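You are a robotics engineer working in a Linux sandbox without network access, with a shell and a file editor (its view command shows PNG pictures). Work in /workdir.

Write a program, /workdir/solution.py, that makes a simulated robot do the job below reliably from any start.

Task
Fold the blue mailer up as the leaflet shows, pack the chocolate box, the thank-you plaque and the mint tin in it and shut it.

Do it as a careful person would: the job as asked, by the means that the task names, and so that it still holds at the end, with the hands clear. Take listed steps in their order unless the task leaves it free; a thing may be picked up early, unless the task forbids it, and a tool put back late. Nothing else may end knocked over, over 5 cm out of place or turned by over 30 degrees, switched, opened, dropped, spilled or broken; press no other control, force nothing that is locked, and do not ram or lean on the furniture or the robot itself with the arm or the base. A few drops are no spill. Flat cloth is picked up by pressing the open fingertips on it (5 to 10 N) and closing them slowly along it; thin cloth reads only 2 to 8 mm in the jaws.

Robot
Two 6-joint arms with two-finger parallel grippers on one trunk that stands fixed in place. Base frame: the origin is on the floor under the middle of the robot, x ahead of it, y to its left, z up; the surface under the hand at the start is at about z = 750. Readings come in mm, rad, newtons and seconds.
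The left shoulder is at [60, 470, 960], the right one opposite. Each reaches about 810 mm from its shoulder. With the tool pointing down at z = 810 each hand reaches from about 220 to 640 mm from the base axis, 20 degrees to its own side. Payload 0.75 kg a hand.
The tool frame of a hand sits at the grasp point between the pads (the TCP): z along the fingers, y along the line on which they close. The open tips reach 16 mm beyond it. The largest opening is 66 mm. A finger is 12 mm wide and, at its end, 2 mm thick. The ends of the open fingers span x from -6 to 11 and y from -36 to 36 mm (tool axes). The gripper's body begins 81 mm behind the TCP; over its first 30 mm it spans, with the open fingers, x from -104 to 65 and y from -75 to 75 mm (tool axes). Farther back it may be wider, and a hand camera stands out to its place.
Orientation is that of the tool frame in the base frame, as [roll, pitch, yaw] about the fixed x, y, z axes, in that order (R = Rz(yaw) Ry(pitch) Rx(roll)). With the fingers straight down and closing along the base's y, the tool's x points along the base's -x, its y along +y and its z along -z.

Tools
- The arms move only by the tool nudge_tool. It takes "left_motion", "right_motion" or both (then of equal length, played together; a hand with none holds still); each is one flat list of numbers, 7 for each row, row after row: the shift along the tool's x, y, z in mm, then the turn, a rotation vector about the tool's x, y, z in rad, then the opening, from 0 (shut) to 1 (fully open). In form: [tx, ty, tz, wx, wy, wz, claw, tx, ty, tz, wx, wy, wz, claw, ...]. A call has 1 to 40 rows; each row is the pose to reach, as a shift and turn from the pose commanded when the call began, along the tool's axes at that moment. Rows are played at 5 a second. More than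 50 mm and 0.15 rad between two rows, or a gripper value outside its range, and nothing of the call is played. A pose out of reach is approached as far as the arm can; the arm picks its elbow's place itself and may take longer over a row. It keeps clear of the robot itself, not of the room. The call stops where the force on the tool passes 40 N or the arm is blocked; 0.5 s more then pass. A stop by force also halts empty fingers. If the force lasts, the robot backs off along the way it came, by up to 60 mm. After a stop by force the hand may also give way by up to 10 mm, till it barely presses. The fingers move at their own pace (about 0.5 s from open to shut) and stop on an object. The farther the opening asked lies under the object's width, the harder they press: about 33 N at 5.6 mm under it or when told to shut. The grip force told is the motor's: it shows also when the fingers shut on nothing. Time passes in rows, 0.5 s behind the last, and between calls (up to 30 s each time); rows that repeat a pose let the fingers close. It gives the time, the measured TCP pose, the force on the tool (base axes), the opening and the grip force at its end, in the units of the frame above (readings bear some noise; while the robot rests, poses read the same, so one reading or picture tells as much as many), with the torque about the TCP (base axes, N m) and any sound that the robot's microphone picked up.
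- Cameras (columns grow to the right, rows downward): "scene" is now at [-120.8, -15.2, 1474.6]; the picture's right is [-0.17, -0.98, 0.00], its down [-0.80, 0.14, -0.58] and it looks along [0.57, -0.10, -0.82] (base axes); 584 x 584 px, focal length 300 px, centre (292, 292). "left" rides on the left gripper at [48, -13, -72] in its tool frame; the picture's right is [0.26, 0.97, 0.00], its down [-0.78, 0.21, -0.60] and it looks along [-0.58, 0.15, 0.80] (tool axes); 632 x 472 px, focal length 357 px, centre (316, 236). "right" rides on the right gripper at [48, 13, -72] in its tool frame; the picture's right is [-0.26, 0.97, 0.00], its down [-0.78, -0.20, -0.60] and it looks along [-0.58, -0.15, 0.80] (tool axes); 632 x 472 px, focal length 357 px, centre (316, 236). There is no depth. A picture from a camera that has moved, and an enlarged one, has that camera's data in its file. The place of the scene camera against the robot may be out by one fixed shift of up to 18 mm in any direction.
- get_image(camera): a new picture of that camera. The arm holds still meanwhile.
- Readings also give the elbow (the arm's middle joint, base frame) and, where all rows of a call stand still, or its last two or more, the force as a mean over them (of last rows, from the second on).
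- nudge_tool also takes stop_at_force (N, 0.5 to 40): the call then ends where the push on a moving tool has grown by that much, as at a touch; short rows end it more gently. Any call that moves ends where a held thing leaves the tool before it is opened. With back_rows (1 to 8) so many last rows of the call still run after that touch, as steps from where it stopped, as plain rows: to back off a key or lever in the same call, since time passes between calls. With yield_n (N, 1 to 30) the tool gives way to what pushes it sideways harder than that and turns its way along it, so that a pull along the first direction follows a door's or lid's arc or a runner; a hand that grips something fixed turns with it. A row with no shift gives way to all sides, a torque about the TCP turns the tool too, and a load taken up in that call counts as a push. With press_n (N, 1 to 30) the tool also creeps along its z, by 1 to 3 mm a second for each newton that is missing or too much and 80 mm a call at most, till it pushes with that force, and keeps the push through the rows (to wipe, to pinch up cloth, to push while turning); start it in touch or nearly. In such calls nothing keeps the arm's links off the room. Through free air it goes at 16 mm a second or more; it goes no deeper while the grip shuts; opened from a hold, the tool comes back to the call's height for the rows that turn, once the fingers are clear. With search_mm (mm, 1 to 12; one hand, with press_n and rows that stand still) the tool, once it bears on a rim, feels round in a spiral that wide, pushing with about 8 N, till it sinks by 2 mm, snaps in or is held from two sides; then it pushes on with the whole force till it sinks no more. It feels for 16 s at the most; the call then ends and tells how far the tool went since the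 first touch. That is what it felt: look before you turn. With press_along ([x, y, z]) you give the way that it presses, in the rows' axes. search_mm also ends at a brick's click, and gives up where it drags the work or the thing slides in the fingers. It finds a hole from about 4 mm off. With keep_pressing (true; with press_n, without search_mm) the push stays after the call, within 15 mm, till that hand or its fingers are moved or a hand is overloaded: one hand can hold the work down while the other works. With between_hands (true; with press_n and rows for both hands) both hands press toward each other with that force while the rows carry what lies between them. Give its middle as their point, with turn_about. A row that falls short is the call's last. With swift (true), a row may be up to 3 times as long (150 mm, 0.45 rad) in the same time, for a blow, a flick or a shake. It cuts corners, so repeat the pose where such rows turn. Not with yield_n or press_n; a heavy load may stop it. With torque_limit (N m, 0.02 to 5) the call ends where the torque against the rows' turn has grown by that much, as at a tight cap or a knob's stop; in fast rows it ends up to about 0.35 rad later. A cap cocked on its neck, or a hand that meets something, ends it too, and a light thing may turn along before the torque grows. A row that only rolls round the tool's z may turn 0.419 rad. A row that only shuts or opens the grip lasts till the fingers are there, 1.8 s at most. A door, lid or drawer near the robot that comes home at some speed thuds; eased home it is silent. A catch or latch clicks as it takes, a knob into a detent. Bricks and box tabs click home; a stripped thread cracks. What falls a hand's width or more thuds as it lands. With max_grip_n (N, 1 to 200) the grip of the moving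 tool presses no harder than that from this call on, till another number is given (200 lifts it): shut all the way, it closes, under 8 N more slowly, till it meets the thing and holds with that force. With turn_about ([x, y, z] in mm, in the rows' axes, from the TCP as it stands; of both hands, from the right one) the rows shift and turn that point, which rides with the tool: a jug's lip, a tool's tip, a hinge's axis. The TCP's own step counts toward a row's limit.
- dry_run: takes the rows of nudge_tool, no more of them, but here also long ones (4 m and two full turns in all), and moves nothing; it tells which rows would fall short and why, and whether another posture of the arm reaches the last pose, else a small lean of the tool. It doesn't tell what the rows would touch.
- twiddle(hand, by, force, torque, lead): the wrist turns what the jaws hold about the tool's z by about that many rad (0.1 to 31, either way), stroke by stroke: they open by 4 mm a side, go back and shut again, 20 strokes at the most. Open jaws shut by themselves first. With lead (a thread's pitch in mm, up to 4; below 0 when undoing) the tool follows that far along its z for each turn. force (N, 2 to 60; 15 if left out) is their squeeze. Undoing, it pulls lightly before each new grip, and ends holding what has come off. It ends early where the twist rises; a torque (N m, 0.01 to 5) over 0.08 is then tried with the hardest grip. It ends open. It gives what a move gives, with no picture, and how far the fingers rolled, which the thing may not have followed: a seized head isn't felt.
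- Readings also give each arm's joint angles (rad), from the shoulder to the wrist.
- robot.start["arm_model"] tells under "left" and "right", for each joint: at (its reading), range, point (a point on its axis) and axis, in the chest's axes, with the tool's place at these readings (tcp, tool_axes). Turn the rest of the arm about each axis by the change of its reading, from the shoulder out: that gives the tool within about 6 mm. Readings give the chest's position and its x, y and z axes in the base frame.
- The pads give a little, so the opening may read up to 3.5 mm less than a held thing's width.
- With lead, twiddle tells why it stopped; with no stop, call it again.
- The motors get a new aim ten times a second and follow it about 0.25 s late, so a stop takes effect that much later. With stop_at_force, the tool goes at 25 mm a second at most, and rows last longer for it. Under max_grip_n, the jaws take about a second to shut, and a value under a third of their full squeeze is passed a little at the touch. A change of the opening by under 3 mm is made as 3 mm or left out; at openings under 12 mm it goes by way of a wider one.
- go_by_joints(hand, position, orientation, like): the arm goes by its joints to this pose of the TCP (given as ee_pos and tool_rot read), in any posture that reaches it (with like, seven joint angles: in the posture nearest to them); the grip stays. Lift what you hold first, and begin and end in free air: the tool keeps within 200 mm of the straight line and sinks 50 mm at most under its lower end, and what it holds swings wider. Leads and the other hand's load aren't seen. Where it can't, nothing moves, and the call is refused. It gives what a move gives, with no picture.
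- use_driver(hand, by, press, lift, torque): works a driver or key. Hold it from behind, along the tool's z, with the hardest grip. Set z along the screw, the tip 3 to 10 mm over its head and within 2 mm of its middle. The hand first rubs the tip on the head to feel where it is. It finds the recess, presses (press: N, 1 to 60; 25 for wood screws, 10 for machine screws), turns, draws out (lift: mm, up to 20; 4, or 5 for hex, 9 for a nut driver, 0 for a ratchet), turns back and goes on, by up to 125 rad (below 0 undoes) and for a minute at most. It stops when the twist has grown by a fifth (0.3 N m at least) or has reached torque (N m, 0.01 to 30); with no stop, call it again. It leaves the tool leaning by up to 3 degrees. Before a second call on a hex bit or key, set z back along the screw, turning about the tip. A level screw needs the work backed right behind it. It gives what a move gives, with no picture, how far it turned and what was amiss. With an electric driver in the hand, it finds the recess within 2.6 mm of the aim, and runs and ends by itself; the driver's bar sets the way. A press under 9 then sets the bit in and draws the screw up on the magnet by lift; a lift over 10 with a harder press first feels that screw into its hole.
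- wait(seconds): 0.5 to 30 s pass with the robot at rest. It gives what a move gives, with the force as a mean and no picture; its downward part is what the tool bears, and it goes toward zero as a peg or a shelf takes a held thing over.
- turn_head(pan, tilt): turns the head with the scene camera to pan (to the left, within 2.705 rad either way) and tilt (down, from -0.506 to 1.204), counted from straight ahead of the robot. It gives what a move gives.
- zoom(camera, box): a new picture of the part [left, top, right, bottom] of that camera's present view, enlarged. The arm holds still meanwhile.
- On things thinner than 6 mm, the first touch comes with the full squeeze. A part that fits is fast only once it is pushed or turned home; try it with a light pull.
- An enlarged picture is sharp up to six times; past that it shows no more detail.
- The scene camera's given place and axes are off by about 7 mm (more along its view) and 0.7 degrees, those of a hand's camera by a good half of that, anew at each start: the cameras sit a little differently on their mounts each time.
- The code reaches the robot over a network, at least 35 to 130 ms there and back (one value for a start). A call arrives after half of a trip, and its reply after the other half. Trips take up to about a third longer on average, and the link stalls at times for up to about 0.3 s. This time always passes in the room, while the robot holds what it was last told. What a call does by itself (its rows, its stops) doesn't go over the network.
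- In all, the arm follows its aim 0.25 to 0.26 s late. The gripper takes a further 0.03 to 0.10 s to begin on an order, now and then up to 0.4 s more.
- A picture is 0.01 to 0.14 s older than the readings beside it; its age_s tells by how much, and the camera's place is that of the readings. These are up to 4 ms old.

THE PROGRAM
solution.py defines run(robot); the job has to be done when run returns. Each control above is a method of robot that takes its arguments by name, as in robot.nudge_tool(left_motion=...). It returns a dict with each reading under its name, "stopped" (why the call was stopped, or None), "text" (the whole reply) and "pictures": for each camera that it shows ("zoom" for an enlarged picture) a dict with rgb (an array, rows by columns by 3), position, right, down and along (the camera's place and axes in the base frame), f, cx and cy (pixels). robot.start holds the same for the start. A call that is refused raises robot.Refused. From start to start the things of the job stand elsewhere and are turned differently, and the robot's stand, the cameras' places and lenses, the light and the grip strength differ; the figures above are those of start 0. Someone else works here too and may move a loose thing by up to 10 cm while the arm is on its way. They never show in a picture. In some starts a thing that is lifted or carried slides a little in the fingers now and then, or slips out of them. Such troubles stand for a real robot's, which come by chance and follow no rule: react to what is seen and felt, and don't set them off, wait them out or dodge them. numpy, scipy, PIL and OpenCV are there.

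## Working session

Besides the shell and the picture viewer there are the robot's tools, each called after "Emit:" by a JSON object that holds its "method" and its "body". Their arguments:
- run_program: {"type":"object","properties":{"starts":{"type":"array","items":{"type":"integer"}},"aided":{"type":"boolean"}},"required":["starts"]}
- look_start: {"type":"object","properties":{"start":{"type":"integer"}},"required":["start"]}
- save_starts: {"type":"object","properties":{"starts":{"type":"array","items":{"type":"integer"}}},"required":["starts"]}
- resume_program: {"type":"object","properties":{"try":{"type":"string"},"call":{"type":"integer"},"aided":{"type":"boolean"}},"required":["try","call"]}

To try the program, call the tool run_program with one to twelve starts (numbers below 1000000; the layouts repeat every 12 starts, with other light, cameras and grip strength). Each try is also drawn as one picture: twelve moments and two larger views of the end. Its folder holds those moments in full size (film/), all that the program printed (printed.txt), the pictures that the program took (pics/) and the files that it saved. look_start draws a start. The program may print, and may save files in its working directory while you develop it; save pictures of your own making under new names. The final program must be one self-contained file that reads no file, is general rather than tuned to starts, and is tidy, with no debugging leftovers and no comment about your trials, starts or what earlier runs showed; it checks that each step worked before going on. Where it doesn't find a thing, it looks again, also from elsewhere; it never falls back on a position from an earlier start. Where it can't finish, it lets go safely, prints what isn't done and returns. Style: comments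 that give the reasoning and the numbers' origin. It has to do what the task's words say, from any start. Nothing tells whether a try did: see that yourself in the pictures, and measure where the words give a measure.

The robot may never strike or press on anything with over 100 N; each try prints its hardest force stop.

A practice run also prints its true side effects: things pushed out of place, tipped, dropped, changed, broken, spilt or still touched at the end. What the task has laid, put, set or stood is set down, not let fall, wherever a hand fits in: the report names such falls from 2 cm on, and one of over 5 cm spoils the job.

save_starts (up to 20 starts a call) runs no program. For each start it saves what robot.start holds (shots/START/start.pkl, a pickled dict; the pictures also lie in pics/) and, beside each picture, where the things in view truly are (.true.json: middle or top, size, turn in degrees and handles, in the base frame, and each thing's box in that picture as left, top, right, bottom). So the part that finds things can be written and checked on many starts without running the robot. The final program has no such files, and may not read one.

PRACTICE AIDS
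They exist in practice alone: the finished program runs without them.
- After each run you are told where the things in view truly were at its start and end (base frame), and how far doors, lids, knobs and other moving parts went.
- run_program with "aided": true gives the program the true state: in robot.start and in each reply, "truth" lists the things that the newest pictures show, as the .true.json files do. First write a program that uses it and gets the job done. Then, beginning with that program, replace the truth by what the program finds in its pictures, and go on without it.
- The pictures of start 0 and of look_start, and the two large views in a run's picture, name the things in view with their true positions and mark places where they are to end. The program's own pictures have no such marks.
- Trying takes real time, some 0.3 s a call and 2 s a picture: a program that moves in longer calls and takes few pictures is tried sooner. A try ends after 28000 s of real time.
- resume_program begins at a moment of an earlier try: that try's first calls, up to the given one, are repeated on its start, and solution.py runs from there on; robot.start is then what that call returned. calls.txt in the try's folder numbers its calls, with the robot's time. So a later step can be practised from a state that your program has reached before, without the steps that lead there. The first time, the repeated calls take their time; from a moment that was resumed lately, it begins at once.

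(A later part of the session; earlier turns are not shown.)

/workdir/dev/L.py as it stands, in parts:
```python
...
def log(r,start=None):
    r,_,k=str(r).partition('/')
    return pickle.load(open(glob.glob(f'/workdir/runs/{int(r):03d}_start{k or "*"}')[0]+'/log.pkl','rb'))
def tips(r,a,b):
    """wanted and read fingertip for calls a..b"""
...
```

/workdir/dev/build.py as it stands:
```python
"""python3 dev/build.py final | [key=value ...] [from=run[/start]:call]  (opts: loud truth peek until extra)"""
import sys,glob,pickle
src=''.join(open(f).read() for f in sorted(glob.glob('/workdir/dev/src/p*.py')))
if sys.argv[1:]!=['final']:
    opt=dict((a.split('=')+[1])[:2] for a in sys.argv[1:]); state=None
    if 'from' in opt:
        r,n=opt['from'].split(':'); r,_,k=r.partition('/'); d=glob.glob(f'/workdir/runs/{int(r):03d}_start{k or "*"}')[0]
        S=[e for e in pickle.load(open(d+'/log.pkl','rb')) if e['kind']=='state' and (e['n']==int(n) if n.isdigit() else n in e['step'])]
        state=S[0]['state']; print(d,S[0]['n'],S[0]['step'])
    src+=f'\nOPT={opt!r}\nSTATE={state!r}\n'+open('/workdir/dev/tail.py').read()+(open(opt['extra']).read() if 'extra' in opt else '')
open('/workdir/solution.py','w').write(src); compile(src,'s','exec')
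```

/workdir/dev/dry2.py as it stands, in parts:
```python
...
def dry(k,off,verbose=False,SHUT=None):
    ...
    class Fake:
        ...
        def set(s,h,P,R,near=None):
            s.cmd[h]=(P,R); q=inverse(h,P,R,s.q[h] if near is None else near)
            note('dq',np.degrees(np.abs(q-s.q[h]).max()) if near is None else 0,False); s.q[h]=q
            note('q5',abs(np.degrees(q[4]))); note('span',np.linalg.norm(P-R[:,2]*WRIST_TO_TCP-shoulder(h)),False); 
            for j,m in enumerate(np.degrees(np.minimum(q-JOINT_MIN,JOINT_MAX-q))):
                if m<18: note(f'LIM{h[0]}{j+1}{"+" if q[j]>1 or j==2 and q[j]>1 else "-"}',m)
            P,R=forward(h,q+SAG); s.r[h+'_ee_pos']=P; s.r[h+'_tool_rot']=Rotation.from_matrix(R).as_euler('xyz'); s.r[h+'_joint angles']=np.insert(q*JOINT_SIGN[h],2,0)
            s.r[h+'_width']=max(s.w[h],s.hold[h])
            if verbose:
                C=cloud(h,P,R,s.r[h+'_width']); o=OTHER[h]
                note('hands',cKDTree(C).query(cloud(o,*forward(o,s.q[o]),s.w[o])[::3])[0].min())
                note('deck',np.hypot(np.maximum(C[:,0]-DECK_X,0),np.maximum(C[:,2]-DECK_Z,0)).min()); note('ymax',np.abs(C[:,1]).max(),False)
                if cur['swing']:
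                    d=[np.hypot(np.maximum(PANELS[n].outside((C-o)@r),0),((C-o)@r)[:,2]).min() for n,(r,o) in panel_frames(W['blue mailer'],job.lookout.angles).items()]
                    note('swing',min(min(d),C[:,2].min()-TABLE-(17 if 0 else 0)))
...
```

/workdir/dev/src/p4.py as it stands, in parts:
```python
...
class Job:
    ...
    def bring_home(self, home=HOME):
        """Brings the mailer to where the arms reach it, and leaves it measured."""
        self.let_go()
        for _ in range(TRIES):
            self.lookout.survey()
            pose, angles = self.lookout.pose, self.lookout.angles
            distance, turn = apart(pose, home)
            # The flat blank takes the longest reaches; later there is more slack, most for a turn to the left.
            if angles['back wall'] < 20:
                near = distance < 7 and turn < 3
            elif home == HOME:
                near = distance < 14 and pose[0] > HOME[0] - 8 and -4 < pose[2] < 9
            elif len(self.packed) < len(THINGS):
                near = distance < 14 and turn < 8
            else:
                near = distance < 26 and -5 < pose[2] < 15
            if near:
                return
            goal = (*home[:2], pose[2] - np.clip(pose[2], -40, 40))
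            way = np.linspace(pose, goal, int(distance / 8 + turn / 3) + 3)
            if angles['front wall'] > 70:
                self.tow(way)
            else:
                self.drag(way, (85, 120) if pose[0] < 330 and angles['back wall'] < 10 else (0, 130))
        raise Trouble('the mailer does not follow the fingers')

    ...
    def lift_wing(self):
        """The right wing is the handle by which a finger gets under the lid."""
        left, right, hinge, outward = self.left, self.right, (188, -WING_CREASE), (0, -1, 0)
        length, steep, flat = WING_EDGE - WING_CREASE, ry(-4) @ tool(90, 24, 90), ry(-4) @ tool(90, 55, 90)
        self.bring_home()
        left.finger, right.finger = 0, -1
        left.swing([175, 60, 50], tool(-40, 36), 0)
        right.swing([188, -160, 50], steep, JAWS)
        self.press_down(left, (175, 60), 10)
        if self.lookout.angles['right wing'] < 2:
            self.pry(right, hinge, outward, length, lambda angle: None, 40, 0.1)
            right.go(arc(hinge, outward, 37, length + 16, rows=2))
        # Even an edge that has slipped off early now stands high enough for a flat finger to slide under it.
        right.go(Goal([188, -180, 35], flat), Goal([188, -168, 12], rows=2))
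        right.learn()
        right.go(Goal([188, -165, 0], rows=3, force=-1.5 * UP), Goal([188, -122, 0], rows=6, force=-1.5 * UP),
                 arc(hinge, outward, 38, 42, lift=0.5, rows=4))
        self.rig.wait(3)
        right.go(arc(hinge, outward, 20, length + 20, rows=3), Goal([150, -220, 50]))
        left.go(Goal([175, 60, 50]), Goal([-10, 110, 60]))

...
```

```bash
cd /workdir && sed -n 70,110p dev/dry2.py
```

```text
            if SHUT is not None: W['blue mailer']=np.array(MIDDLE)+SHUT
            super().shut_lid()
        def insist(s,step): cur['step']=step.name; return super().insist(step)
        def drag(s,way,spot): super().drag(way,spot); W['blue mailer']=np.array(HOME)+off*[.5,.5,.33 if off[2]>0 else .75]
        def tow(s,way): super().tow(way); W['blue mailer']=np.r_[way[-1][:2],0]+off*([1,1,1] if way[-1][1]<-5 else [1,1,.85])
        def pick_up(s,name,pose):
            h='left' if pose[1]>0 else 'right'; f.hold[h]=THINGS[name][1]; return super().pick_up(name,pose)
        def set_down(s,arm,name,spot):
            super().set_down(arm,name,spot); f.hold[arm.hand]=0; r,o=s.rig.frame; W[name]=np.array([o[0],o[1],np.degrees(np.arctan2(r[1,0],r[0,0]))])
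    sw=Arm.swing
    def swing(s,*a,**k):
        cur['swing']=True
        try: sw(s,*a,**k)
        finally: cur['swing']=False
    Arm.swing=swing
    job=J2(f); job.lookout=L2(job.rig); job.rig.calibration=C2()
    import io,contextlib; o=io.StringIO()
    with contextlib.redirect_stdout(o): und=job.run()
    print(o.getvalue()[:150].replace('\n','|'),end='')
    Arm.swing=sw
    print(k,off,'undone',und[:1],f.calls,'calls',f.rows,'rows',f.pics,'pics')
    if verbose:
        for n,d in rep.items(): print(f'{n[:34]:34}',' '.join(f'{a} {b:.0f}' for a,b in d.items()))
if __name__=='__main__':
    if len(sys.argv)>1: dry(int(sys.argv[1]),np.array([float(x) for x in sys.argv[2:5]]),True)
    else:
        for k in range(12): a=np.radians(k*60+k//6*30); dry(k,np.array([max(-7.8,13.8*np.cos(a)),13.8*np.sin(a),8.9 if k<6 else -3.9]).round(1))
```

Emit:
{"method": "resume_program", "body": {"try": "075_start4", "call": 138, "aided": true}}

```text
start 4: the program ran to its end; ended at 358 s after 60 calls; force stops 0; side effects: none; picture: runs/077_start4/film.png
truly, at the start (base frame, mm): blue mailer middle [285.0, -3.0, 751.0], turned -96.0 degrees; chocolate box middle [355.0, 380.0, 758.0], turned -74.0 degrees; blue mailer inside top [289.0, -4.0, 753.0], turned -96.0 degrees; thank-you plaque middle [409.0, -255.0, 758.0], turned -53.0 degrees; mint tin middle [530.0, -236.0, 758.0], turned -52.0 degrees; blue mailer left outer wall middle [299.0, 132.0, 751.0], turned to -0.0 degrees (shut 90.0, open 0.0); blue mailer left wall top middle [303.0, 173.0, 751.0], turned to 0.0 degrees (shut 90.0, open 0.0); blue mailer left back ear middle [389.0, 107.0, 751.0], turned to 0.0 degrees (shut 90.0, open 0.0); blue mailer right back ear middle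 [364.0, -133.0, 751.0], turned to 0.0 degrees (shut 90.0, open 0.0); blue mailer left inner wall middle [307.0, 213.0, 751.0], turned to 0.0 degrees (shut 90.0, open 0.0); blue mailer right lid wing middle [458.0, -137.0, 751.0], turned to 0.0 degrees (shut 90.0, open 0.0); blue mailer left front ear middle [205.0, 126.0, 751.0], turned to -0.0 degrees (shut 90.0, open 0.0); blue mailer right wall top middle [266.0, -179.0, 751.0], turned to 0.0 degrees (shut 90.0, open 0.0); blue mailer right outer wall middle [271.0, -139.0, 751.0], turned to -0.0 degrees (shut 90.0, open 0.0); blue mailer right inner wall middle [262.0, -219.0, 751.0], turned to 0.0 degrees (shut 90.0, open 0.0); blue mailer back wall middle [378.0, -13.0, 751.0], turned to -0.0 degrees (shut 90.0, open 0.0)
truly, at the end (base frame, mm): blue mailer middle [394.0, -16.0, 751.0], turned -89.0 degrees; chocolate box middle [358.0, 480.0, 758.0], turned -90.0 degrees; blue mailer inside top [398.0, -16.0, 753.0], turned -89.0 degrees; thank-you plaque middle [409.0, -474.0, 758.0], turned -90.0 degrees; mint tin middle [519.0, -476.0, 758.0], turned -90.0 degrees; blue mailer left front ear middle [299.0, 102.0, 752.0], turned to 0.4 degrees (shut 90.0, open 0.0); blue mailer left outer wall middle [391.0, 120.0, 752.0], turned to 0.0 degrees (shut 90.0, open 0.0); blue mailer left wall top middle [390.0, 161.0, 752.0], turned to 0.2 degrees (shut 90.0, open 0.0); blue mailer right lid wing middle [495.0, -128.0, 866.0], turned to 1.4 degrees (shut 90.0, open 0.0); blue mailer left inner wall middle [389.0, 201.0, 752.0], turned to -0.0 degrees (shut 90.0, open 0.0); blue mailer left back ear middle [465.0, 101.0, 787.0], turned to -36.4 degrees (shut 90.0, open 0.0); blue mailer front wall middle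 [301.0, -18.0, 752.0], turned to 1.2 degrees (shut 90.0, open 0.0); blue mailer left lid wing middle [489.0, 102.0, 866.0], turned to 0.2 degrees (shut 90.0, open 0.0); blue mailer right back ear middle [469.0, -130.0, 787.0], turned to -31.5 degrees (shut 90.0, open 0.0); blue mailer right inner wall middle [400.0, -233.0, 752.0], turned to -0.0 degrees (shut 90.0, open 0.0); blue mailer back wall middle [453.0, -14.0, 789.0], turned to 86.7 degrees (shut 90.0, open 0.0)
truly, parts that move: blue mailer left outer wall turns from 90 (shut) to 0 (open) degrees: -0 at the start, -0 to 1.4 on the way, 0 at the end; blue mailer left wall top turns from 90 (shut) to 0 (open) degrees: 0 at the start, 0 to 0.2 on the way, 0.2 at the end; blue mailer left back ear turns from 90 (shut) to 0 (open) degrees: 0 at the start, -64.8 to 0.1 on the way, -36.4 at the end; blue mailer right back ear turns from 90 (shut) to 0 (open) degrees: 0 at the start, -56.9 to 0.2 on the way, -31.5 at the end; blue mailer left inner wall turns from 90 (shut) to 0 (open) degrees: 0 at the start, 0 to 0 on the way, -0 at the end; blue mailer right lid wing turns from 90 (shut) to 0 (open) degrees: 0 at the start, -2.1 to 30.6 on the way, 1.4 at the end; blue mailer left front ear turns from 90 (shut) to 0 (open) degrees: -0 at the start, -0 to 0.4 on the way, 0.4 at the end; blue mailer right wall top turns from 90 (shut) to 0 (open) degrees: 0 at the start, 0 to 0.4 on the way, 0.3 at the end
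138 LIFT THE RIGHT WING t=235
141   at [286.   -5.   -5.9] err [ 0.1 -0.   0. ] 3 looks
150   at [381.2 -18.2  -4.2] err [-1.1  0.2 -0.2] 2 looks
158   at [393.1 -19.2  -1.3] err [-1.3 -0.3 -0.3] 
175   at [391.5 -17.8  -0.2] err [-1.2 -0.1 -0.1] rw=14/13 
175 STAND UP THE BACK WALL t=304
176   at [391.5 -17.7  -0.2] err [-1.1 -0.1 -0.1] 
198   at [395.  -17.2   1.3] err [-0.5 -0.3 -0. ] bw=85/87 lid=-39 lbe=-34/-36 rbe=-32/-32 rw=-2/1
```

```bash
cd /workdir && sed -i "s/s.r\[h+'_width'\]=max(s.w\[h\],s.hold\[h\])/s.r[h+'_width']=max(s.w[h],s.hold[h],2)/" dev/dry2.py && sed -i 's/arc(hinge, outward, 38, 42, lift=0.5, rows=4)/arc(hinge, outward, 42, 42, lift=0.5, rows=4)/' dev/src/p4.py && cat > /tmp/s.py <<'E'
import sys; sys.argv=['x']
src=open('/workdir/dev/dry2.py').read().replace("if __name__=='__main__':","if 0:")
exec(src)
for S in ((25,0,14.9),(20,0,14.9),(15,0,14.9),(25,0,8),(25,0,0),(18,18,14.9),(13,13,14.9),(0,25,14.9),(18,-18,14.9),(-25,0,14.9),(-25,0,-4.9),(0,-25,-4.9),(18,-18,-4.9),(18,18,-4.9)):
    print(S,end=' '); dry(0,np.array([0,0,0.]),False,np.array(S))
E
python3 /tmp/s.py 2>&1 | cut -c1-150; grep -A4 -E "LOWER THE LID|SHUT THE LID" runs/075_start[168]/dev.txt | cut -c1-140
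```

```text
(25, 0, 14.9) 0 [0. 0. 0.] undone [] 381 calls 3630.0 rows 127 pics
(20, 0, 14.9) 0 [0. 0. 0.] undone [] 381 calls 3627.0 rows 127 pics
(15, 0, 14.9) 0 [0. 0. 0.] undone [] 381 calls 3627.0 rows 127 pics
(25, 0, 8) 0 [0. 0. 0.] undone [] 381 calls 3627.0 rows 127 pics
(25, 0, 0) 0 [0. 0. 0.] undone [] 381 calls 3631.0 rows 127 pics
(18, 18, 14.9) shut the lid: the right arm cannot reach that far|0 [0. 0. 0.] undone [] 372 calls 3490.0 rows 127 pics
(13, 13, 14.9) 0 [0. 0. 0.] undone [] 381 calls 3627.0 rows 127 pics
(0, 25, 14.9) 0 [0. 0. 0.] undone [] 381 calls 3626.0 rows 127 pics
(18, -18, 14.9) 0 [0. 0. 0.] undone [] 381 calls 3626.0 rows 127 pics
(-25, 0, 14.9) 0 [0. 0. 0.] undone [] 381 calls 3622.0 rows 127 pics
(-25, 0, -4.9) 0 [0. 0. 0.] undone [] 381 calls 3624.0 rows 127 pics
(0, -25, -4.9) 0 [0. 0. 0.] undone [] 381 calls 3626.0 rows 127 pics
(18, -18, -4.9) 0 [0. 0. 0.] undone [] 381 calls 3630.0 rows 127 pics
(18, 18, -4.9) 0 [0. 0. 0.] undone [] 381 calls 3630.0 rows 127 pics
runs/075_start1/dev.txt:499 LOWER THE LID t=1053
runs/075_start1/dev.txt-500   at [383.2  -0.9  -0.2] err [-0.1  0.1 -0.1] 
runs/075_start1/dev.txt-505   side view lid=-47/-47 tf=62/61 lw=99 rw=99
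runs/075_start1/dev.txt-513   at [392.9   2.2   0. ] err [-0.3  0.3 -0.1] lid=13/11 
runs/075_start1/dev.txt-517   side view lid=12/11 tf=60/58 lw=99 rw=99
runs/075_start1/dev.txt:517 SHUT THE LID t=1097
runs/075_start1/dev.txt-518   at [393.    2.3   0. ] err [-0.3  0.4 -0.1] 
runs/075_start1/dev.txt-533   at [392.9   2.3   7.8] err [-2.7  0.7 -0.2] lid=63 tf=88 
runs/075_start1/dev.txt-537   side view lid=89/11 tf=90/58 lw=99 rw=99
runs/075_start1/dev.txt-542 DONE
--
runs/075_start6/dev.txt:519 LOWER THE LID t=1033
runs/075_start6/dev.txt-520   at [382.7  -0.7  -0.7] err [ 0.1 -0.7 -0.2] 
runs/075_start6/dev.txt-525   side view lid=-48/-47 tf=62/61 rw=99 lw=99
runs/075_start6/dev.txt-533   at [392.7   1.6  -0.5] err [ 0.3 -1.2  0. ] lid=13/11 
runs/075_start6/dev.txt-537   side view lid=12/11 tf=60/59 rw=99 lw=99
runs/075_start6/dev.txt:537 SHUT THE LID t=1077
runs/075_start6/dev.txt-538   at [392.7   1.7  -0.6] err [ 0.4 -1.2  0. ] 
runs/075_start6/dev.txt-553   at [389.9   1.9   8.4] err [-0.7 -0.6  0.1] lid=83 tf=80 
runs/075_start6/dev.txt-557   side view lid=88/11 tf=90/59 rw=98 lw=98
runs/075_start6/dev.txt-562 DONE
--
runs/075_start8/dev.txt:538 LOWER THE LID t=1070
runs/075_start8/dev.txt-539   at [384.7  -3.2   1. ] err [ 0.1  0.2 -0.2] 
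runs/075_start8/dev.txt-544   side view lid=-48/-46 tf=66/60 lw=100 rw=99
runs/075_start8/dev.txt-552   at [394.6  -0.3   1. ] err [ 0.3  0.5 -0. ] lid=13/11 
runs/075_start8/dev.txt-556   side view lid=13/11 tf=63/59 lw=99 rw=99
runs/075_start8/dev.txt:556 SHUT THE LID t=1113
runs/075_start8/dev.txt-557   at [394.6  -0.3   1. ] err [ 0.3  0.6 -0. ] 
runs/075_start8/dev.txt-572   at [395.2   1.2   8.2] err [-2.   0.8  0.1] lid=64 tf=88 
runs/075_start8/dev.txt-576   side view lid=89/11 tf=90/59 lw=99 rw=99
runs/075_start8/dev.txt-581 DONE
```

```bash
cd /workdir && sed -i 's/near = distance < 26 and -5 < pose\[2\] < 15/near = distance < 23 and -5 < pose[2] < 13/' dev/src/p4.py && python3 dev/build.py
```

```text
(no output)
```

Emit:
{"method": "run_program", "body": {"starts": [12,14,15,17,19,21], "aided": true}}

```text
start 12: the program ran to its end; ended at 1158 s after 574 calls; force stops 1, the hardest at 40 N; side effects: none; picture: runs/078_start12/film.png
truly, at the start (base frame, mm): blue mailer middle [266.0, -38.0, 751.0], turned -91.0 degrees; chocolate box middle [468.0, 252.0, 758.0], turned -97.0 degrees; blue mailer inside top [270.0, -38.0, 753.0], turned -91.0 degrees; thank-you plaque middle [321.0, -409.0, 758.0], turned -100.0 degrees; mint tin middle [508.0, -266.0, 758.0], turned -116.0 degrees; blue mailer right inner wall middle [264.0, -255.0, 751.0], turned to 0.0 degrees (shut 90.0, open 0.0); blue mailer right back ear middle [357.0, -159.0, 751.0], turned to 0.0 degrees (shut 90.0, open 0.0); blue mailer right lid wing middle [451.0, -155.0, 751.0], turned to 0.0 degrees (shut 90.0, open 0.0); blue mailer right wall top middle [264.0, -215.0, 751.0], turned to 0.0 degrees (shut 90.0, open 0.0); blue mailer right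 outer wall middle [265.0, -174.0, 751.0], turned to -0.0 degrees (shut 90.0, open 0.0); blue mailer left outer wall middle [268.0, 98.0, 751.0], turned to -0.0 degrees (shut 90.0, open 0.0); blue mailer left wall top middle [268.0, 139.0, 751.0], turned to 0.0 degrees (shut 90.0, open 0.0); blue mailer left back ear middle [360.0, 81.0, 751.0], turned to 0.0 degrees (shut 90.0, open 0.0); blue mailer left inner wall middle [269.0, 179.0, 751.0], turned to 0.0 degrees (shut 90.0, open 0.0); blue mailer back wall middle [360.0, -39.0, 751.0], turned to -0.0 degrees (shut 90.0, open 0.0); blue mailer lid middle [453.0, -40.0, 751.0], turned to -0.0 degrees (shut 90.0, open 0.0)
truly, at the end (base frame, mm): blue mailer middle [390.0, -2.0, 751.0], turned -81.0 degrees; blue mailer left wall top middle [375.0, 92.0, 827.0], turned to 88.8 degrees (shut 90.0, open 0.0); blue mailer right wall top middle [405.0, -96.0, 827.0], turned to 85.9 degrees (shut 90.0, open 0.0); blue mailer left outer wall middle [375.0, 96.0, 789.0], turned to 89.6 degrees (shut 90.0, open 0.0); blue mailer left front ear middle [344.0, 87.0, 788.0], turned to 89.5 degrees (shut 90.0, open 0.0); blue mailer right front ear middle [374.0, -101.0, 788.0], turned to 89.5 degrees (shut 90.0, open 0.0); blue mailer left inner wall middle [376.0, 89.0, 790.0], turned to 90.6 degrees (shut 90.0, open 0.0); blue mailer left lid wing middle [379.0, 81.0, 797.0], turned to 98.5 degrees (shut 90.0, open 0.0); blue mailer right outer wall middle [406.0, -99.0, 789.0], turned to 89.7 degrees (shut 90.0, open 0.0); blue mailer right inner wall middle [405.0, -92.0, 790.0], turned to 93.5 degrees (shut 90.0, open 0.0); blue mailer right lid wing middle [405.0, -83.0, 797.0], turned to 99.1 degrees (shut 90.0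, open 0.0); mailer leaflet middle [720.0, 376.0, 883.0], turned -78.0 degrees
truly, parts that move: blue mailer right inner wall turns from 90 (shut) to 0 (open) degrees: 0 at the start, 0 to 110.5 on the way, 93.5 at the end; blue mailer right back ear turns from 90 (shut) to 0 (open) degrees: 0 at the start, -55.1 to 172 on the way, 89.5 at the end; blue mailer right lid wing turns from 90 (shut) to 0 (open) degrees: 0 at the start, -1.8 to 172 on the way, 99.1 at the end; blue mailer right wall top turns from 90 (shut) to 0 (open) degrees: 0 at the start, -1 to 90.7 on the way, 85.9 at the end; blue mailer right outer wall turns from 90 (shut) to 0 (open) degrees: -0 at the start, -0.1 to 90.3 on the way, 89.7 at the end; blue mailer left outer wall turns from 90 (shut) to 0 (open) degrees: -0 at the start, -0 to 90.3 on the way, 89.6 at the end; blue mailer left wall top turns from 90 (shut) to 0 (open) degrees: 0 at the start, -1.3 to 99.4 on the way, 88.8 at the end; blue mailer left back ear turns from 90 (shut) to 0 (open) degrees: 0 at the start, -62.9 to 172 on the way, 89.5 at the end
move the chocolate box out of the way: a finger has landed on the chocolate box
stand up the back wall: stopped in row 10 (right hand): the force on the tool passed its limit at 40 N (the readings are from after the stop); the commanded pose is now the measured one
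574 DONE

start 14: the program ran to its end; ended at 1120 s after 540 calls; force stops 1, the hardest at 40 N; side effects: none; picture: runs/078_start14/film.png
truly, at the start (base frame, mm): blue mailer middle [346.0, -65.0, 751.0], turned -74.0 degrees; chocolate box middle [434.0, 375.0, 758.0], turned -63.0 degrees; blue mailer inside top [350.0, -64.0, 753.0], turned -74.0 degrees; thank-you plaque middle [287.0, -351.0, 758.0], turned -83.0 degrees; mint tin middle [449.0, -361.0, 758.0], turned -79.0 degrees; blue mailer left outer wall middle [309.0, 66.0, 751.0], turned to -0.0 degrees (shut 90.0, open 0.0); blue mailer left wall top middle [297.0, 105.0, 751.0], turned to 0.0 degrees (shut 90.0, open 0.0); blue mailer left back ear middle [402.0, 76.0, 751.0], turned to 0.0 degrees (shut 90.0, open 0.0); blue mailer left inner wall middle [286.0, 144.0, 751.0], turned to 0.0 degrees (shut 90.0, open 0.0); blue mailer left front ear middle [224.0, 25.0, 751.0], turned to -0.0 degrees (shut 90.0, open 0.0); blue mailer left lid wing middle [493.0, 96.0, 751.0], turned to 0.0 degrees (shut 90.0, open 0.0); blue mailer back wall middle [436.0, -39.0, 751.0], turned to -0.0 degrees (shut 90.0, open 0.0); blue mailer right inner wall middle [405.0, -274.0, 751.0], turned to 0.0 degrees (shut 90.0, open 0.0); blue mailer right wall top middle [394.0, -235.0, 751.0], turned to 0.0 degrees (shut 90.0, open 0.0); blue mailer right outer wall middle [383.0, -196.0, 751.0], turned to -0.0 degrees (shut 90.0, open 0.0); blue mailer front wall middle [256.0, -91.0, 751.0], turned to -0.0 degrees (shut 90.0, open 0.0)
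truly, at the end (base frame, mm): blue mailer middle [384.0, 2.0, 751.0], turned -82.0 degrees; blue mailer left wall top middle [371.0, 96.0, 827.0], turned to 88.6 degrees (shut 90.0, open 0.0); mailer leaflet middle [657.0, 387.0, 883.0], turned -82.0 degrees; blue mailer right wall top middle [397.0, -93.0, 827.0], turned to 89.5 degrees (shut 90.0, open 0.0); blue mailer left outer wall middle [371.0, 99.0, 789.0], turned to 89.6 degrees (shut 90.0, open 0.0); blue mailer right front ear middle [366.0, -97.0, 788.0], turned to 89.5 degrees (shut 90.0, open 0.0); blue mailer left front ear middle [340.0, 92.0, 788.0], turned to 89.5 degrees (shut 90.0, open 0.0); blue mailer left inner wall middle [372.0, 92.0, 790.0], turned to 90.9 degrees (shut 90.0, open 0.0); blue mailer right outer wall middle [398.0, -96.0, 789.0], turned to 89.6 degrees (shut 90.0, open 0.0); blue mailer left lid wing middle [375.0, 84.0, 797.0], turned to 98.5 degrees (shut 90.0, open 0.0); blue mailer right inner wall middle [397.0, -89.0, 790.0], turned to 90.0 degrees (shut 90.0, open 0.0); blue mailer right lid wing middle [397.0, -80.0, 797.0], turned to 98.5 degrees (shut 90.0, open 0.0)
truly, parts that move: blue mailer left outer wall turns from 90 (shut) to 0 (open) degrees: -0 at the start, -0 to 90.4 on the way, 89.6 at the end; blue mailer left wall top turns from 90 (shut) to 0 (open) degrees: 0 at the start, -1.7 to 99.1 on the way, 88.6 at the end; blue mailer left back ear turns from 90 (shut) to 0 (open) degrees: 0 at the start, -78.9 to 172 on the way, 89.5 at the end; blue mailer left inner wall turns from 90 (shut) to 0 (open) degrees: 0 at the start, -0.1 to 109.7 on the way, 90.9 at the end; blue mailer left front ear turns from 90 (shut) to 0 (open) degrees: -0 at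 the start, -55.3 to 172 on the way, 89.5 at the end; blue mailer left lid wing turns from 90 (shut) to 0 (open) degrees: 0 at the start, 0 to 172 on the way, 98.5 at the end; blue mailer back wall turns from 90 (shut) to 0 (open) degrees: -0 at the start, -0.1 to 161.8 on the way, 91 at the end; blue mailer right inner wall turns from 90 (shut) to 0 (open) degrees: 0 at the start, -0.1 to 109.8 on the way, 90 at the end
stand up the back wall: stopped in row 9 (right hand): the force on the tool passed its limit at 40 N (the readings are from after the stop); the commanded pose is now the measured one
540 DONE

start 15: the program ran to its end; ended at 1290 s after 610 calls; force stops 0; side effects: none; picture: runs/078_start15/film.png
truly, at the start (base frame, mm): blue mailer middle [313.0, -18.0, 751.0], turned -123.0 degrees; chocolate box middle [460.0, 370.0, 758.0], turned -89.0 degrees; blue mailer inside top [316.0, -20.0, 753.0], turned -123.0 degrees; thank-you plaque middle [322.0, -264.0, 758.0], turned -87.0 degrees; mint tin middle [516.0, -340.0, 758.0], turned -76.0 degrees; blue mailer right lid wing middle [406.0, -215.0, 751.0], turned to 0.0 degrees (shut 90.0, open 0.0); blue mailer right back ear middle [325.0, -169.0, 751.0], turned to 0.0 degrees (shut 90.0, open 0.0); blue mailer left front ear middle [300.0, 133.0, 751.0], turned to -0.0 degrees (shut 90.0, open 0.0); blue mailer front wall middle [234.0, 33.0, 751.0], turned to -0.0 degrees (shut 90.0, open 0.0); blue mailer left outer wall middle [387.0, 96.0, 751.0], turned to -0.0 degrees (shut 90.0, open 0.0); blue mailer right outer wall middle [239.0, -132.0, 751.0], turned to -0.0 degrees (shut 90.0, open 0.0); blue mailer right wall top middle [217.0, -166.0, 751.0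], turned to 0.0 degrees (shut 90.0, open 0.0); blue mailer lid middle [469.0, -119.0, 751.0], turned to -0.0 degrees (shut 90.0, open 0.0); blue mailer back wall middle [392.0, -69.0, 751.0], turned to -0.0 degrees (shut 90.0, open 0.0); blue mailer right inner wall middle [195.0, -200.0, 751.0], turned to 0.0 degrees (shut 90.0, open 0.0); blue mailer left wall top middle [409.0, 130.0, 751.0], turned to 0.0 degrees (shut 90.0, open 0.0)
truly, at the end (base frame, mm): blue mailer middle [398.0, 0.0, 751.0], turned -82.0 degrees; blue mailer left wall top middle [384.0, 95.0, 827.0], turned to 89.8 degrees (shut 90.0, open 0.0); blue mailer right wall top middle [411.0, -94.0, 827.0], turned to 86.9 degrees (shut 90.0, open 0.0); blue mailer left outer wall middle [383.0, 98.0, 789.0], turned to 89.6 degrees (shut 90.0, open 0.0); blue mailer left front ear middle [353.0, 90.0, 788.0], turned to 89.5 degrees (shut 90.0, open 0.0); blue mailer right front ear middle [380.0, -98.0, 788.0], turned to 89.5 degrees (shut 90.0, open 0.0); blue mailer left inner wall middle [384.0, 91.0, 790.0], turned to 89.6 degrees (shut 90.0, open 0.0); blue mailer left lid wing middle [388.0, 83.0, 797.0], turned to 98.7 degrees (shut 90.0, open 0.0); blue mailer right outer wall middle [412.0, -97.0, 789.0], turned to 89.6 degrees (shut 90.0, open 0.0); blue mailer right inner wall middle [411.0, -90.0, 790.0], turned to 92.6 degrees (shut 90.0, open 0.0); blue mailer right lid wing middle [411.0, -81.0, 797.0], turned to 99.3 degrees (shut 90.0, open 0.0); mailer leaflet middle [695.0, 345.0, 883.0], turned -79.0 degrees
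truly, parts that move: blue mailer right lid wing turns from 90 (shut) to 0 (open) degrees: 0 at the start, -1.3 to 172 on the way, 99.3 at the end; blue mailer right back ear turns from 90 (shut) to 0 (open) degrees: 0 at the start, -61.9 to 172 on the way, 89.5 at the end; blue mailer left front ear turns from 90 (shut) to 0 (open) degrees: -0 at the start, -56.5 to 172 on the way, 89.5 at the end; blue mailer front wall turns from 90 (shut) to 0 (open) degrees: -0 at the start, -0 to 154.6 on the way, 89.3 at the end; blue mailer left outer wall turns from 90 (shut) to 0 (open) degrees: -0 at the start, -0 to 90.4 on the way, 89.6 at the end; blue mailer right outer wall turns from 90 (shut) to 0 (open) degrees: -0 at the start, -0 to 90.7 on the way, 89.6 at the end; blue mailer right wall top turns from 90 (shut) to 0 (open) degrees: 0 at the start, -1.7 to 92.9 on the way, 86.9 at the end; blue mailer lid turns from 90 (shut) to 0 (open) degrees: -0 at the start, -77.6 to 91.4 on the way, 91.4 at the end
move the mint tin out of the way: stopped in row 5 (right hand): the held thing left the tool; the commanded pose is now the measured one
610 DONE

start 17: the program ran to its end; ended at 1172 s after 551 calls; force stops 1, the hardest at 40 N; side effects: none; picture: runs/078_start17/film.png
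truly, at the start (base frame, mm): blue mailer middle [310.0, -41.0, 751.0], turned -110.0 degrees; chocolate box middle [347.0, 346.0, 758.0], turned -98.0 degrees; blue mailer inside top [313.0, -43.0, 753.0], turned -110.0 degrees; thank-you plaque middle [312.0, -378.0, 758.0], turned -63.0 degrees; mint tin middle [443.0, -311.0, 758.0], turned -105.0 degrees; blue mailer left outer wall middle [356.0, 86.0, 751.0], turned to -0.0 degrees (shut 90.0, open 0.0); blue mailer left wall top middle [370.0, 125.0, 751.0], turned to 0.0 degrees (shut 90.0, open 0.0); blue mailer left front ear middle [264.0, 103.0, 751.0], turned to -0.0 degrees (shut 90.0, open 0.0); blue mailer left back ear middle [438.0, 40.0, 751.0], turned to 0.0 degrees (shut 90.0, open 0.0); blue mailer left inner wall middle [384.0, 163.0, 751.0], turned to 0.0 degrees (shut 90.0, open 0.0); blue mailer front wall middle [221.0, -9.0, 751.0], turned to -0.0 degrees (shut 90.0, open 0.0); blue mailer right back ear middle [355.0, -186.0, 751.0], turned to 0.0 degrees (shut 90.0, open 0.0); blue mailer back wall middle [398.0, -74.0, 751.0], turned to -0.0 degrees (shut 90.0, open 0.0); blue mailer right lid wing middle [445.0, -213.0, 751.0], turned to 0.0 degrees (shut 90.0, open 0.0); blue mailer right inner wall middle [235.0, -245.0, 751.0], turned to 0.0 degrees (shut 90.0, open 0.0); blue mailer right wall top middle [249.0, -208.0, 751.0], turned to 0.0 degrees (shut 90.0, open 0.0)
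truly, at the end (base frame, mm): blue mailer middle [389.0, 8.0, 751.0], turned -82.0 degrees; blue mailer left wall top middle [375.0, 102.0, 827.0], turned to 89.0 degrees (shut 90.0, open 0.0); blue mailer right wall top middle [403.0, -86.0, 827.0], turned to 87.3 degrees (shut 90.0, open 0.0); blue mailer left outer wall middle [375.0, 106.0, 789.0], turned to 89.6 degrees (shut 90.0, open 0.0); blue mailer left front ear middle [344.0, 98.0, 788.0], turned to 89.6 degrees (shut 90.0, open 0.0); blue mailer left inner wall middle [376.0, 99.0, 790.0], turned to 90.5 degrees (shut 90.0, open 0.0); blue mailer right front ear middle [371.0, -90.0, 788.0], turned to 89.5 degrees (shut 90.0, open 0.0); blue mailer left lid wing middle [379.0, 90.0, 797.0], turned to 98.7 degrees (shut 90.0, open 0.0); blue mailer right outer wall middle [403.0, -89.0, 789.0], turned to 89.6 degrees (shut 90.0, open 0.0); blue mailer right inner wall middle [402.0, -82.0, 790.0], turned to 92.1 degrees (shut 90.0, open 0.0); blue mailer right lid wing middle [403.0, -73.0, 797.0], turned to 98.6 degrees (shut 90.0, open 0.0)
truly, parts that move: blue mailer left outer wall turns from 90 (shut) to 0 (open) degrees: -0 at the start, -0 to 90.3 on the way, 89.6 at the end; blue mailer left wall top turns from 90 (shut) to 0 (open) degrees: 0 at the start, -1.2 to 99.1 on the way, 89 at the end; blue mailer left front ear turns from 90 (shut) to 0 (open) degrees: -0 at the start, -50.3 to 172 on the way, 89.6 at the end; blue mailer left back ear turns from 90 (shut) to 0 (open) degrees: 0 at the start, -78.8 to 172 on the way, 89.5 at the end; blue mailer left inner wall turns from 90 (shut) to 0 (open) degrees: 0 at the start, -0.1 to 109.7 on the way, 90.5 at the end; blue mailer front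 wall turns from 90 (shut) to 0 (open) degrees: -0 at the start, -0 to 152.8 on the way, 89.3 at the end; blue mailer right back ear turns from 90 (shut) to 0 (open) degrees: 0 at the start, -77 to 172 on the way, 89.5 at the end; blue mailer back wall turns from 90 (shut) to 0 (open) degrees: -0 at the start, -0.1 to 161.7 on the way, 91 at the end
stand up the back wall: stopped in row 9 (right hand): the force on the tool passed its limit at 40 N (the readings are from after the stop); the commanded pose is now the measured one
551 DONE

start 19: the program ran to its end; ended at 1167 s after 558 calls; force stops 0; side effects: none; picture: runs/078_start19/film.png
truly, at the start (base frame, mm): blue mailer middle [290.0, -39.0, 751.0], turned -77.0 degrees; chocolate box middle [356.0, 375.0, 758.0], turned -55.0 degrees; blue mailer inside top [294.0, -38.0, 753.0], turned -77.0 degrees; thank-you plaque middle [313.0, -401.0, 758.0], turned -117.0 degrees; mint tin middle [492.0, -272.0, 758.0], turned -61.0 degrees; blue mailer right inner wall middle [340.0, -250.0, 751.0], turned to 0.0 degrees (shut 90.0, open 0.0); blue mailer right wall top middle [331.0, -211.0, 751.0], turned to 0.0 degrees (shut 90.0, open 0.0); blue mailer left outer wall middle [259.0, 94.0, 751.0], turned to -0.0 degrees (shut 90.0, open 0.0); blue mailer left back ear middle [353.0, 100.0, 751.0], turned to 0.0 degrees (shut 90.0, open 0.0); blue mailer right back ear middle [408.0, -134.0, 751.0], turned to 0.0 degrees (shut 90.0, open 0.0); blue mailer left wall top middle [249.0, 133.0, 751.0], turned to 0.0 degrees (shut 90.0, open 0.0); blue mailer right outer wall middle [322.0, -171.0, 751.0], turned to -0.0 degrees (shut 90.0, open 0.0); blue mailer back wall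 middle [382.0, -17.0, 751.0], turned to -0.0 degrees (shut 90.0, open 0.0); blue mailer front wall middle [199.0, -60.0, 751.0], turned to -0.0 degrees (shut 90.0, open 0.0); blue mailer left inner wall middle [240.0, 172.0, 751.0], turned to 0.0 degrees (shut 90.0, open 0.0); blue mailer right lid wing middle [498.0, -108.0, 751.0], turned to 0.0 degrees (shut 90.0, open 0.0)
truly, at the end (base frame, mm): blue mailer middle [390.0, 3.0, 751.0], turned -82.0 degrees; blue mailer left wall top middle [377.0, 98.0, 827.0], turned to 89.9 degrees (shut 90.0, open 0.0); blue mailer right wall top middle [402.0, -91.0, 827.0], turned to 87.0 degrees (shut 90.0, open 0.0); mailer leaflet middle [661.0, 367.0, 883.0], turned -72.0 degrees; blue mailer left outer wall middle [377.0, 101.0, 789.0], turned to 89.6 degrees (shut 90.0, open 0.0); blue mailer right front ear middle [371.0, -95.0, 788.0], turned to 89.5 degrees (shut 90.0, open 0.0); blue mailer left front ear middle [346.0, 93.0, 788.0], turned to 89.5 degrees (shut 90.0, open 0.0); blue mailer left inner wall middle [378.0, 94.0, 790.0], turned to 89.5 degrees (shut 90.0, open 0.0); blue mailer right outer wall middle [403.0, -94.0, 789.0], turned to 89.6 degrees (shut 90.0, open 0.0); blue mailer left lid wing middle [381.0, 85.0, 797.0], turned to 98.9 degrees (shut 90.0, open 0.0); blue mailer right inner wall middle [402.0, -87.0, 790.0], turned to 92.5 degrees (shut 90.0, open 0.0); blue mailer right lid wing middle [403.0, -79.0, 797.0], turned to 98.7 degrees (shut 90.0, open 0.0)
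truly, parts that move: blue mailer right inner wall turns from 90 (shut) to 0 (open) degrees: 0 at the start, 0 to 109.5 on the way, 92.5 at the end; blue mailer right wall top turns from 90 (shut) to 0 (open) degrees: 0 at the start, -1.6 to 88.8 on the way, 87 at the end; blue mailer left outer wall turns from 90 (shut) to 0 (open) degrees: -0 at the start, -0 to 90.3 on the way, 89.6 at the end; blue mailer left back ear turns from 90 (shut) to 0 (open) degrees: 0 at the start, -60.3 to 172 on the way, 89.5 at the end; blue mailer right back ear turns from 90 (shut) to 0 (open) degrees: 0 at the start, -52.5 to 172 on the way, 89.5 at the end; blue mailer left wall top turns from 90 (shut) to 0 (open) degrees: 0 at the start, -1.6 to 98.3 on the way, 89.9 at the end; blue mailer right outer wall turns from 90 (shut) to 0 (open) degrees: -0 at the start, -0 to 90.2 on the way, 89.6 at the end; blue mailer back wall turns from 90 (shut) to 0 (open) degrees: -0 at the start, -0.1 to 155.7 on the way, 91 at the end
pack the thank-you plaque: a finger has landed on the thank-you plaque
558 DONE

start 21: the program ran to its end; ended at 1132 s after 553 calls; force stops 1, the hardest at 40 N; side effects: none; picture: runs/078_start21/film.png
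truly, at the start (base frame, mm): blue mailer middle [285.0, -40.0, 751.0], turned -87.0 degrees; chocolate box middle [416.0, 382.0, 758.0], turned -91.0 degrees; blue mailer inside top [289.0, -39.0, 753.0], turned -87.0 degrees; thank-you plaque middle [298.0, -398.0, 758.0], turned -121.0 degrees; mint tin middle [398.0, -318.0, 758.0], turned -96.0 degrees; blue mailer right inner wall middle [296.0, -256.0, 751.0], turned to 0.0 degrees (shut 90.0, open 0.0); blue mailer right wall top middle [294.0, -216.0, 751.0], turned to 0.0 degrees (shut 90.0, open 0.0); blue mailer right back ear middle [384.0, -155.0, 751.0], turned to 0.0 degrees (shut 90.0, open 0.0); blue mailer left outer wall middle [277.0, 96.0, 751.0], turned to -0.0 degrees (shut 90.0, open 0.0); blue mailer right outer wall middle [292.0, -176.0, 751.0], turned to -0.0 degrees (shut 90.0, open 0.0); blue mailer left wall top middle [275.0, 137.0, 751.0], turned to 0.0 degrees (shut 90.0, open 0.0); blue mailer right lid wing middle [476.0, -145.0, 751.0], turned to 0.0 degrees (shut 90.0, open 0.0); blue mailer left back ear middle [371.0, 85.0, 751.0], turned to 0.0 degrees (shut 90.0, open 0.0); blue mailer left inner wall middle [273.0, 177.0, 751.0], turned to 0.0 degrees (shut 90.0, open 0.0); blue mailer back wall middle [379.0, -35.0, 751.0], turned to -0.0 degrees (shut 90.0, open 0.0); blue mailer front wall middle [191.0, -45.0, 751.0], turned to -0.0 degrees (shut 90.0, open 0.0)
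truly, at the end (base frame, mm): blue mailer middle [394.0, 8.0, 751.0], turned -82.0 degrees; blue mailer left wall top middle [381.0, 102.0, 827.0], turned to 89.9 degrees (shut 90.0, open 0.0); blue mailer left outer wall middle [380.0, 105.0, 789.0], turned to 89.6 degrees (shut 90.0, open 0.0); blue mailer right wall top middle [406.0, -87.0, 827.0], turned to 87.5 degrees (shut 90.0, open 0.0); blue mailer left front ear middle [350.0, 98.0, 788.0], turned to 89.5 degrees (shut 90.0, open 0.0); blue mailer left inner wall middle [381.0, 98.0, 790.0], turned to 89.5 degrees (shut 90.0, open 0.0); blue mailer left lid wing middle [385.0, 90.0, 797.0], turned to 98.4 degrees (shut 90.0, open 0.0); blue mailer right front ear middle [375.0, -91.0, 788.0], turned to 89.5 degrees (shut 90.0, open 0.0); blue mailer right outer wall middle [407.0, -90.0, 789.0], turned to 89.6 degrees (shut 90.0, open 0.0); blue mailer right inner wall middle [406.0, -83.0, 790.0], turned to 91.9 degrees (shut 90.0, open 0.0); blue mailer right lid wing middle [407.0, -74.0, 797.0], turned to 98.5 degrees (shut 90.0, open 0.0)
truly, parts that move: blue mailer right inner wall turns from 90 (shut) to 0 (open) degrees: 0 at the start, -0.1 to 108.1 on the way, 91.9 at the end; blue mailer right wall top turns from 90 (shut) to 0 (open) degrees: 0 at the start, -1.5 to 94.6 on the way, 87.5 at the end; blue mailer right back ear turns from 90 (shut) to 0 (open) degrees: 0 at the start, -78.8 to 172 on the way, 89.5 at the end; blue mailer left outer wall turns from 90 (shut) to 0 (open) degrees: -0 at the start, -0 to 90.3 on the way, 89.6 at the end; blue mailer right outer wall turns from 90 (shut) to 0 (open) degrees: -0 at the start, -0 to 90.3 on the way, 89.6 at the end; blue mailer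 left wall top turns from 90 (shut) to 0 (open) degrees: 0 at the start, -1.4 to 99.3 on the way, 89.9 at the end; blue mailer right lid wing turns from 90 (shut) to 0 (open) degrees: 0 at the start, -0.8 to 172 on the way, 98.5 at the end; blue mailer left back ear turns from 90 (shut) to 0 (open) degrees: 0 at the start, -78.8 to 172 on the way, 89.5 at the end
stand up the back wall: stopped in row 10 (right hand): the force on the tool passed its limit at 40 N (the readings are from after the stop); the commanded pose is now the measured one
553 DONE
```

```bash
cd /workdir && for k in 12 14 15 17 19 21; do echo == $k; grep -E "^[0-9]+ [A-Z]{3}" runs/078_start$k/dev.txt | sed 's/^[0-9]* //; s/ t=.*//' | uniq -c | awk '$1>1'; grep -A9 "LIFT THE RIGHT" runs/078_start$k/dev.txt | grep -E "rw=|stopped" | cut -c1-130; tail -4 runs/078_start$k/dev.txt | cut -c1-120; done; python3 - <<'E'
exec(open('/workdir/dev/L.py').read())
for k in (12,14,15,17,19,21):
    L=log(f'78/{k}'); s=[e for e in L if e['kind']=='state' and 'back wall' in e['step']][0]
    for e in L:
        if 'arms' in e and s['n']<e['n']<s['n']+13 and e['r'].get('stopped'): print(k,e['n'],e['r']['right_contact_force'],e['r']['right_torque']); tips(f'78/{k}',e['n']-1,e['n'])
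E
```

```text
== 12
      2 MOVE THE CHOCOLATE BOX OUT OF THE WAY
      2 STAND UP THE BACK WALL
      2 RAISE THE LEFT SIDE
162   at [386.5 -20.7   1.8] err [-0.7 -0.6 -0. ] rw=18/17 
170     stopped in row 10 (right hand): the force on the tool passed its limit
170   TROUBLE stopped in row 10 (right hand): the force on the tool passed its limit at 40 N (the readin [('fold_back_wall', 1390)
173   at [387.4 -21.9   1.8] err [-0.8 -0.8  0. ] bw=0/-0 lid=-1 lbe=-2/0 rbe=-2/0 rw=18/17 
550   at [391.3   3.4   0.7] err [-0.3 -0.6 -0.1] 
565   at [385.7   3.9   9.5] err [-2.1 -0.  -0.2] lid=62 tf=88 
569   side view lid=88/12 tf=90/58 rwt=86 rw=99 lw=98
574 DONE
== 14
      2 STAND UP THE BACK WALL
149   at [391.8 -17.9   1.7] err [-0.4 -0.7 -0.2] rw=20/19 
160     stopped in row 9 (right hand): the force on the tool passed its limit 
160   TROUBLE stopped in row 9 (right hand): the force on the tool passed its limit at 40 N (the reading [('fold_back_wall', 1390)
163   at [392.1 -18.2   1.7] err [-0.5 -0.7 -0.2] bw=1/-0 lid=-1 lbe=-2/0 rbe=-2/0 rw=20/19 
516   at [385.9   1.9  -0.7] err [-0.1 -0.5  0.1] 
531   at [384.7   3.1   7.9] err [-1.  -0.4 -0. ] lid=109 tf=88 
535   side view lid=88/11 tf=90/59 lw=98 rw=98
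540 DONE
== 15
      2 STAND UP THE FRONT WALL
      3 RAISE THE LEFT SIDE
161   at [392.5 -16.1  -0.3] err [-0.8  0.4  0. ] rw=19/18 
185   at [391.9 -12.    0.6] err [-0.5  0.2 -0.3] bw=85/86 lid=-45 lbe=-36/-40 rbe=-36/-35 rw=6/11 
586   at [391.8  -0.8  -1.1] err [-0.5 -0.6 -0. ] 
601   at [395.4   2.    8. ] err [-1.  0. -0.] lid=85 tf=81 
605   side view lid=88/10 tf=90/59 rw=99 lw=99
610 DONE
== 17
      2 STAND UP THE BACK WALL
      2 ROLL IN THE RIGHT SIDE
148   at [390.  -15.2  -1. ] err [-0.4 -0.1  0.2] rw=18/17 
156     stopped in row 9 (right hand): the force on the tool passed its limit 
156   TROUBLE stopped in row 9 (right hand): the force on the tool passed its limit at 40 N (the reading [('fold_back_wall', 1390)
159   at [391.2 -17.   -0.9] err [-0.2 -0.1  0.3] bw=1/0 lid=-1 lbe=-2/0 rbe=-3/0 rw=17/17 
527   at [390.8   2.8  -1.1] err [ 0.5 -1.   0.2] 
542   at [388.3   5.3   7.9] err [-0.6 -0.   0.1] lid=108 tf=88 
546   side view lid=88/11 tf=90/58 rw=99 lw=99
551 DONE
== 19
      2 PACK THE THANK-YOU PLAQUE
155   at [397.4 -19.6   1.8] err [-0.5 -0.7 -0.2] rw=18/17 
176   at [399.3 -19.4   2.4] err [-0.  -0.3 -0.4] bw=85/85 lid=-41 lbe=-29/-34 rbe=-28/-29 rw=20/10 
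534   at [388.3   1.4  -0.3] err [-0.3  0.  -0.2] 
549   at [387.1   2.8   7.2] err [-1.2  0.3 -0.5] lid=62 tf=100 
553   side view lid=89/11 tf=92/58 lw=99 rw=99
558 DONE
== 21
      2 STAND UP THE BACK WALL
155   at [395.7 -19.1   2. ] err [-0.9 -0.3 -0. ] rw=20/19 
164     stopped in row 10 (right hand): the force on the tool passed its limit
164   TROUBLE stopped in row 10 (right hand): the force on the tool passed its limit at 40 N (the readin [('fold_back_wall', 1390)
167   at [396.2 -19.7   2.1] err [-0.6 -0.4  0.1] bw=1/-0 lid=-1 lbe=-2/0 rbe=-2/0 rw=19/19 
529   at [392.3   5.8   0. ] err [-0.4 -0.4  0. ] 
544   at [391.8   6.7   7.7] err [-1.1 -0.1 -0.3] lid=109 tf=88 
548   side view lid=88/11 tf=90/58 rw=98 lw=98
553 DONE
12 170 [3.5, 1.6, 0.9] [-0.09, 0.01, -0.03]
169 l [-43.  35.   3.] miss [-3.7  1.5  0.2] [-0.5  1.4  1.6] F [  0.   0. -11.] w 0 0.0
169 r [ 149. -148.   10.] miss [-0.7 -0.3 -6.1] [-0.3  0.3 -0.1] F [0. 0. 0.] w 66 66.0
170 r [ 33. -74.  95.] miss [127.9 -66.7 -92.9] [ -5.5  93.3 -55.4] F [-2.  0. -1.] w 66 65.5
14 160 [5.0, 1.1, -0.5] [-0.14, -0.03, -0.07]
159 l [-43.  35.   3.] miss [-1.7  0.2 -0.7] [-1.   2.1  1.7] F [  0.   0. -18.] w 0 0.0
159 r [ 149. -148.   10.] miss [-2.1 -1.3 -4.8] [-0.3  0.4 -0.1] F [0. 0. 0.] w 66 66.1
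160 r [ 33. -74.  95.] miss [126.9 -68.7 -93.9] [ -5.4  92.6 -55. ] F [-2.  0. -1.] w 66 65.9
17 156 [7.2, 1.4, -0.2] [-0.13, 0.02, 0.05]
155 l [-43.  35.   3.] miss [-2.5  1.9  1.4] [-0.9  1.4  2. ] F [  0.   0. -11.] w 0 0.0
155 r [ 149. -148.   10.] miss [-0.6 -1.5 -4.9] [-0.6  0.5 -0.4] F [0. 0. 0.] w 66 66.0
156 r [ 33. -74.  95.] miss [129.3 -65.6 -93.5] [ -5.6  93.1 -55.1] F [-2.  0. -1.] w 66 65.5
21 164 [3.4, 1.9, -1.1] [-0.07, -0.1, -0.02]
163 l [-43.  35.   3.] miss [-2.9  1.  -0.2] [-0.9  1.6  1.6] F [  0.   0. -14.] w 0 0.0
163 r [ 149. -148.   10.] miss [-2.5 -1.7 -7.2] [-0.2  0.4 -0. ] F [0. 0. 0.] w 66 65.9
164 r [ 33. -74.  95.] miss [131.6 -64.3 -94.4] [ -5.3  92.  -55.7] F [-2.  0. -1.] w 66 65.4
```

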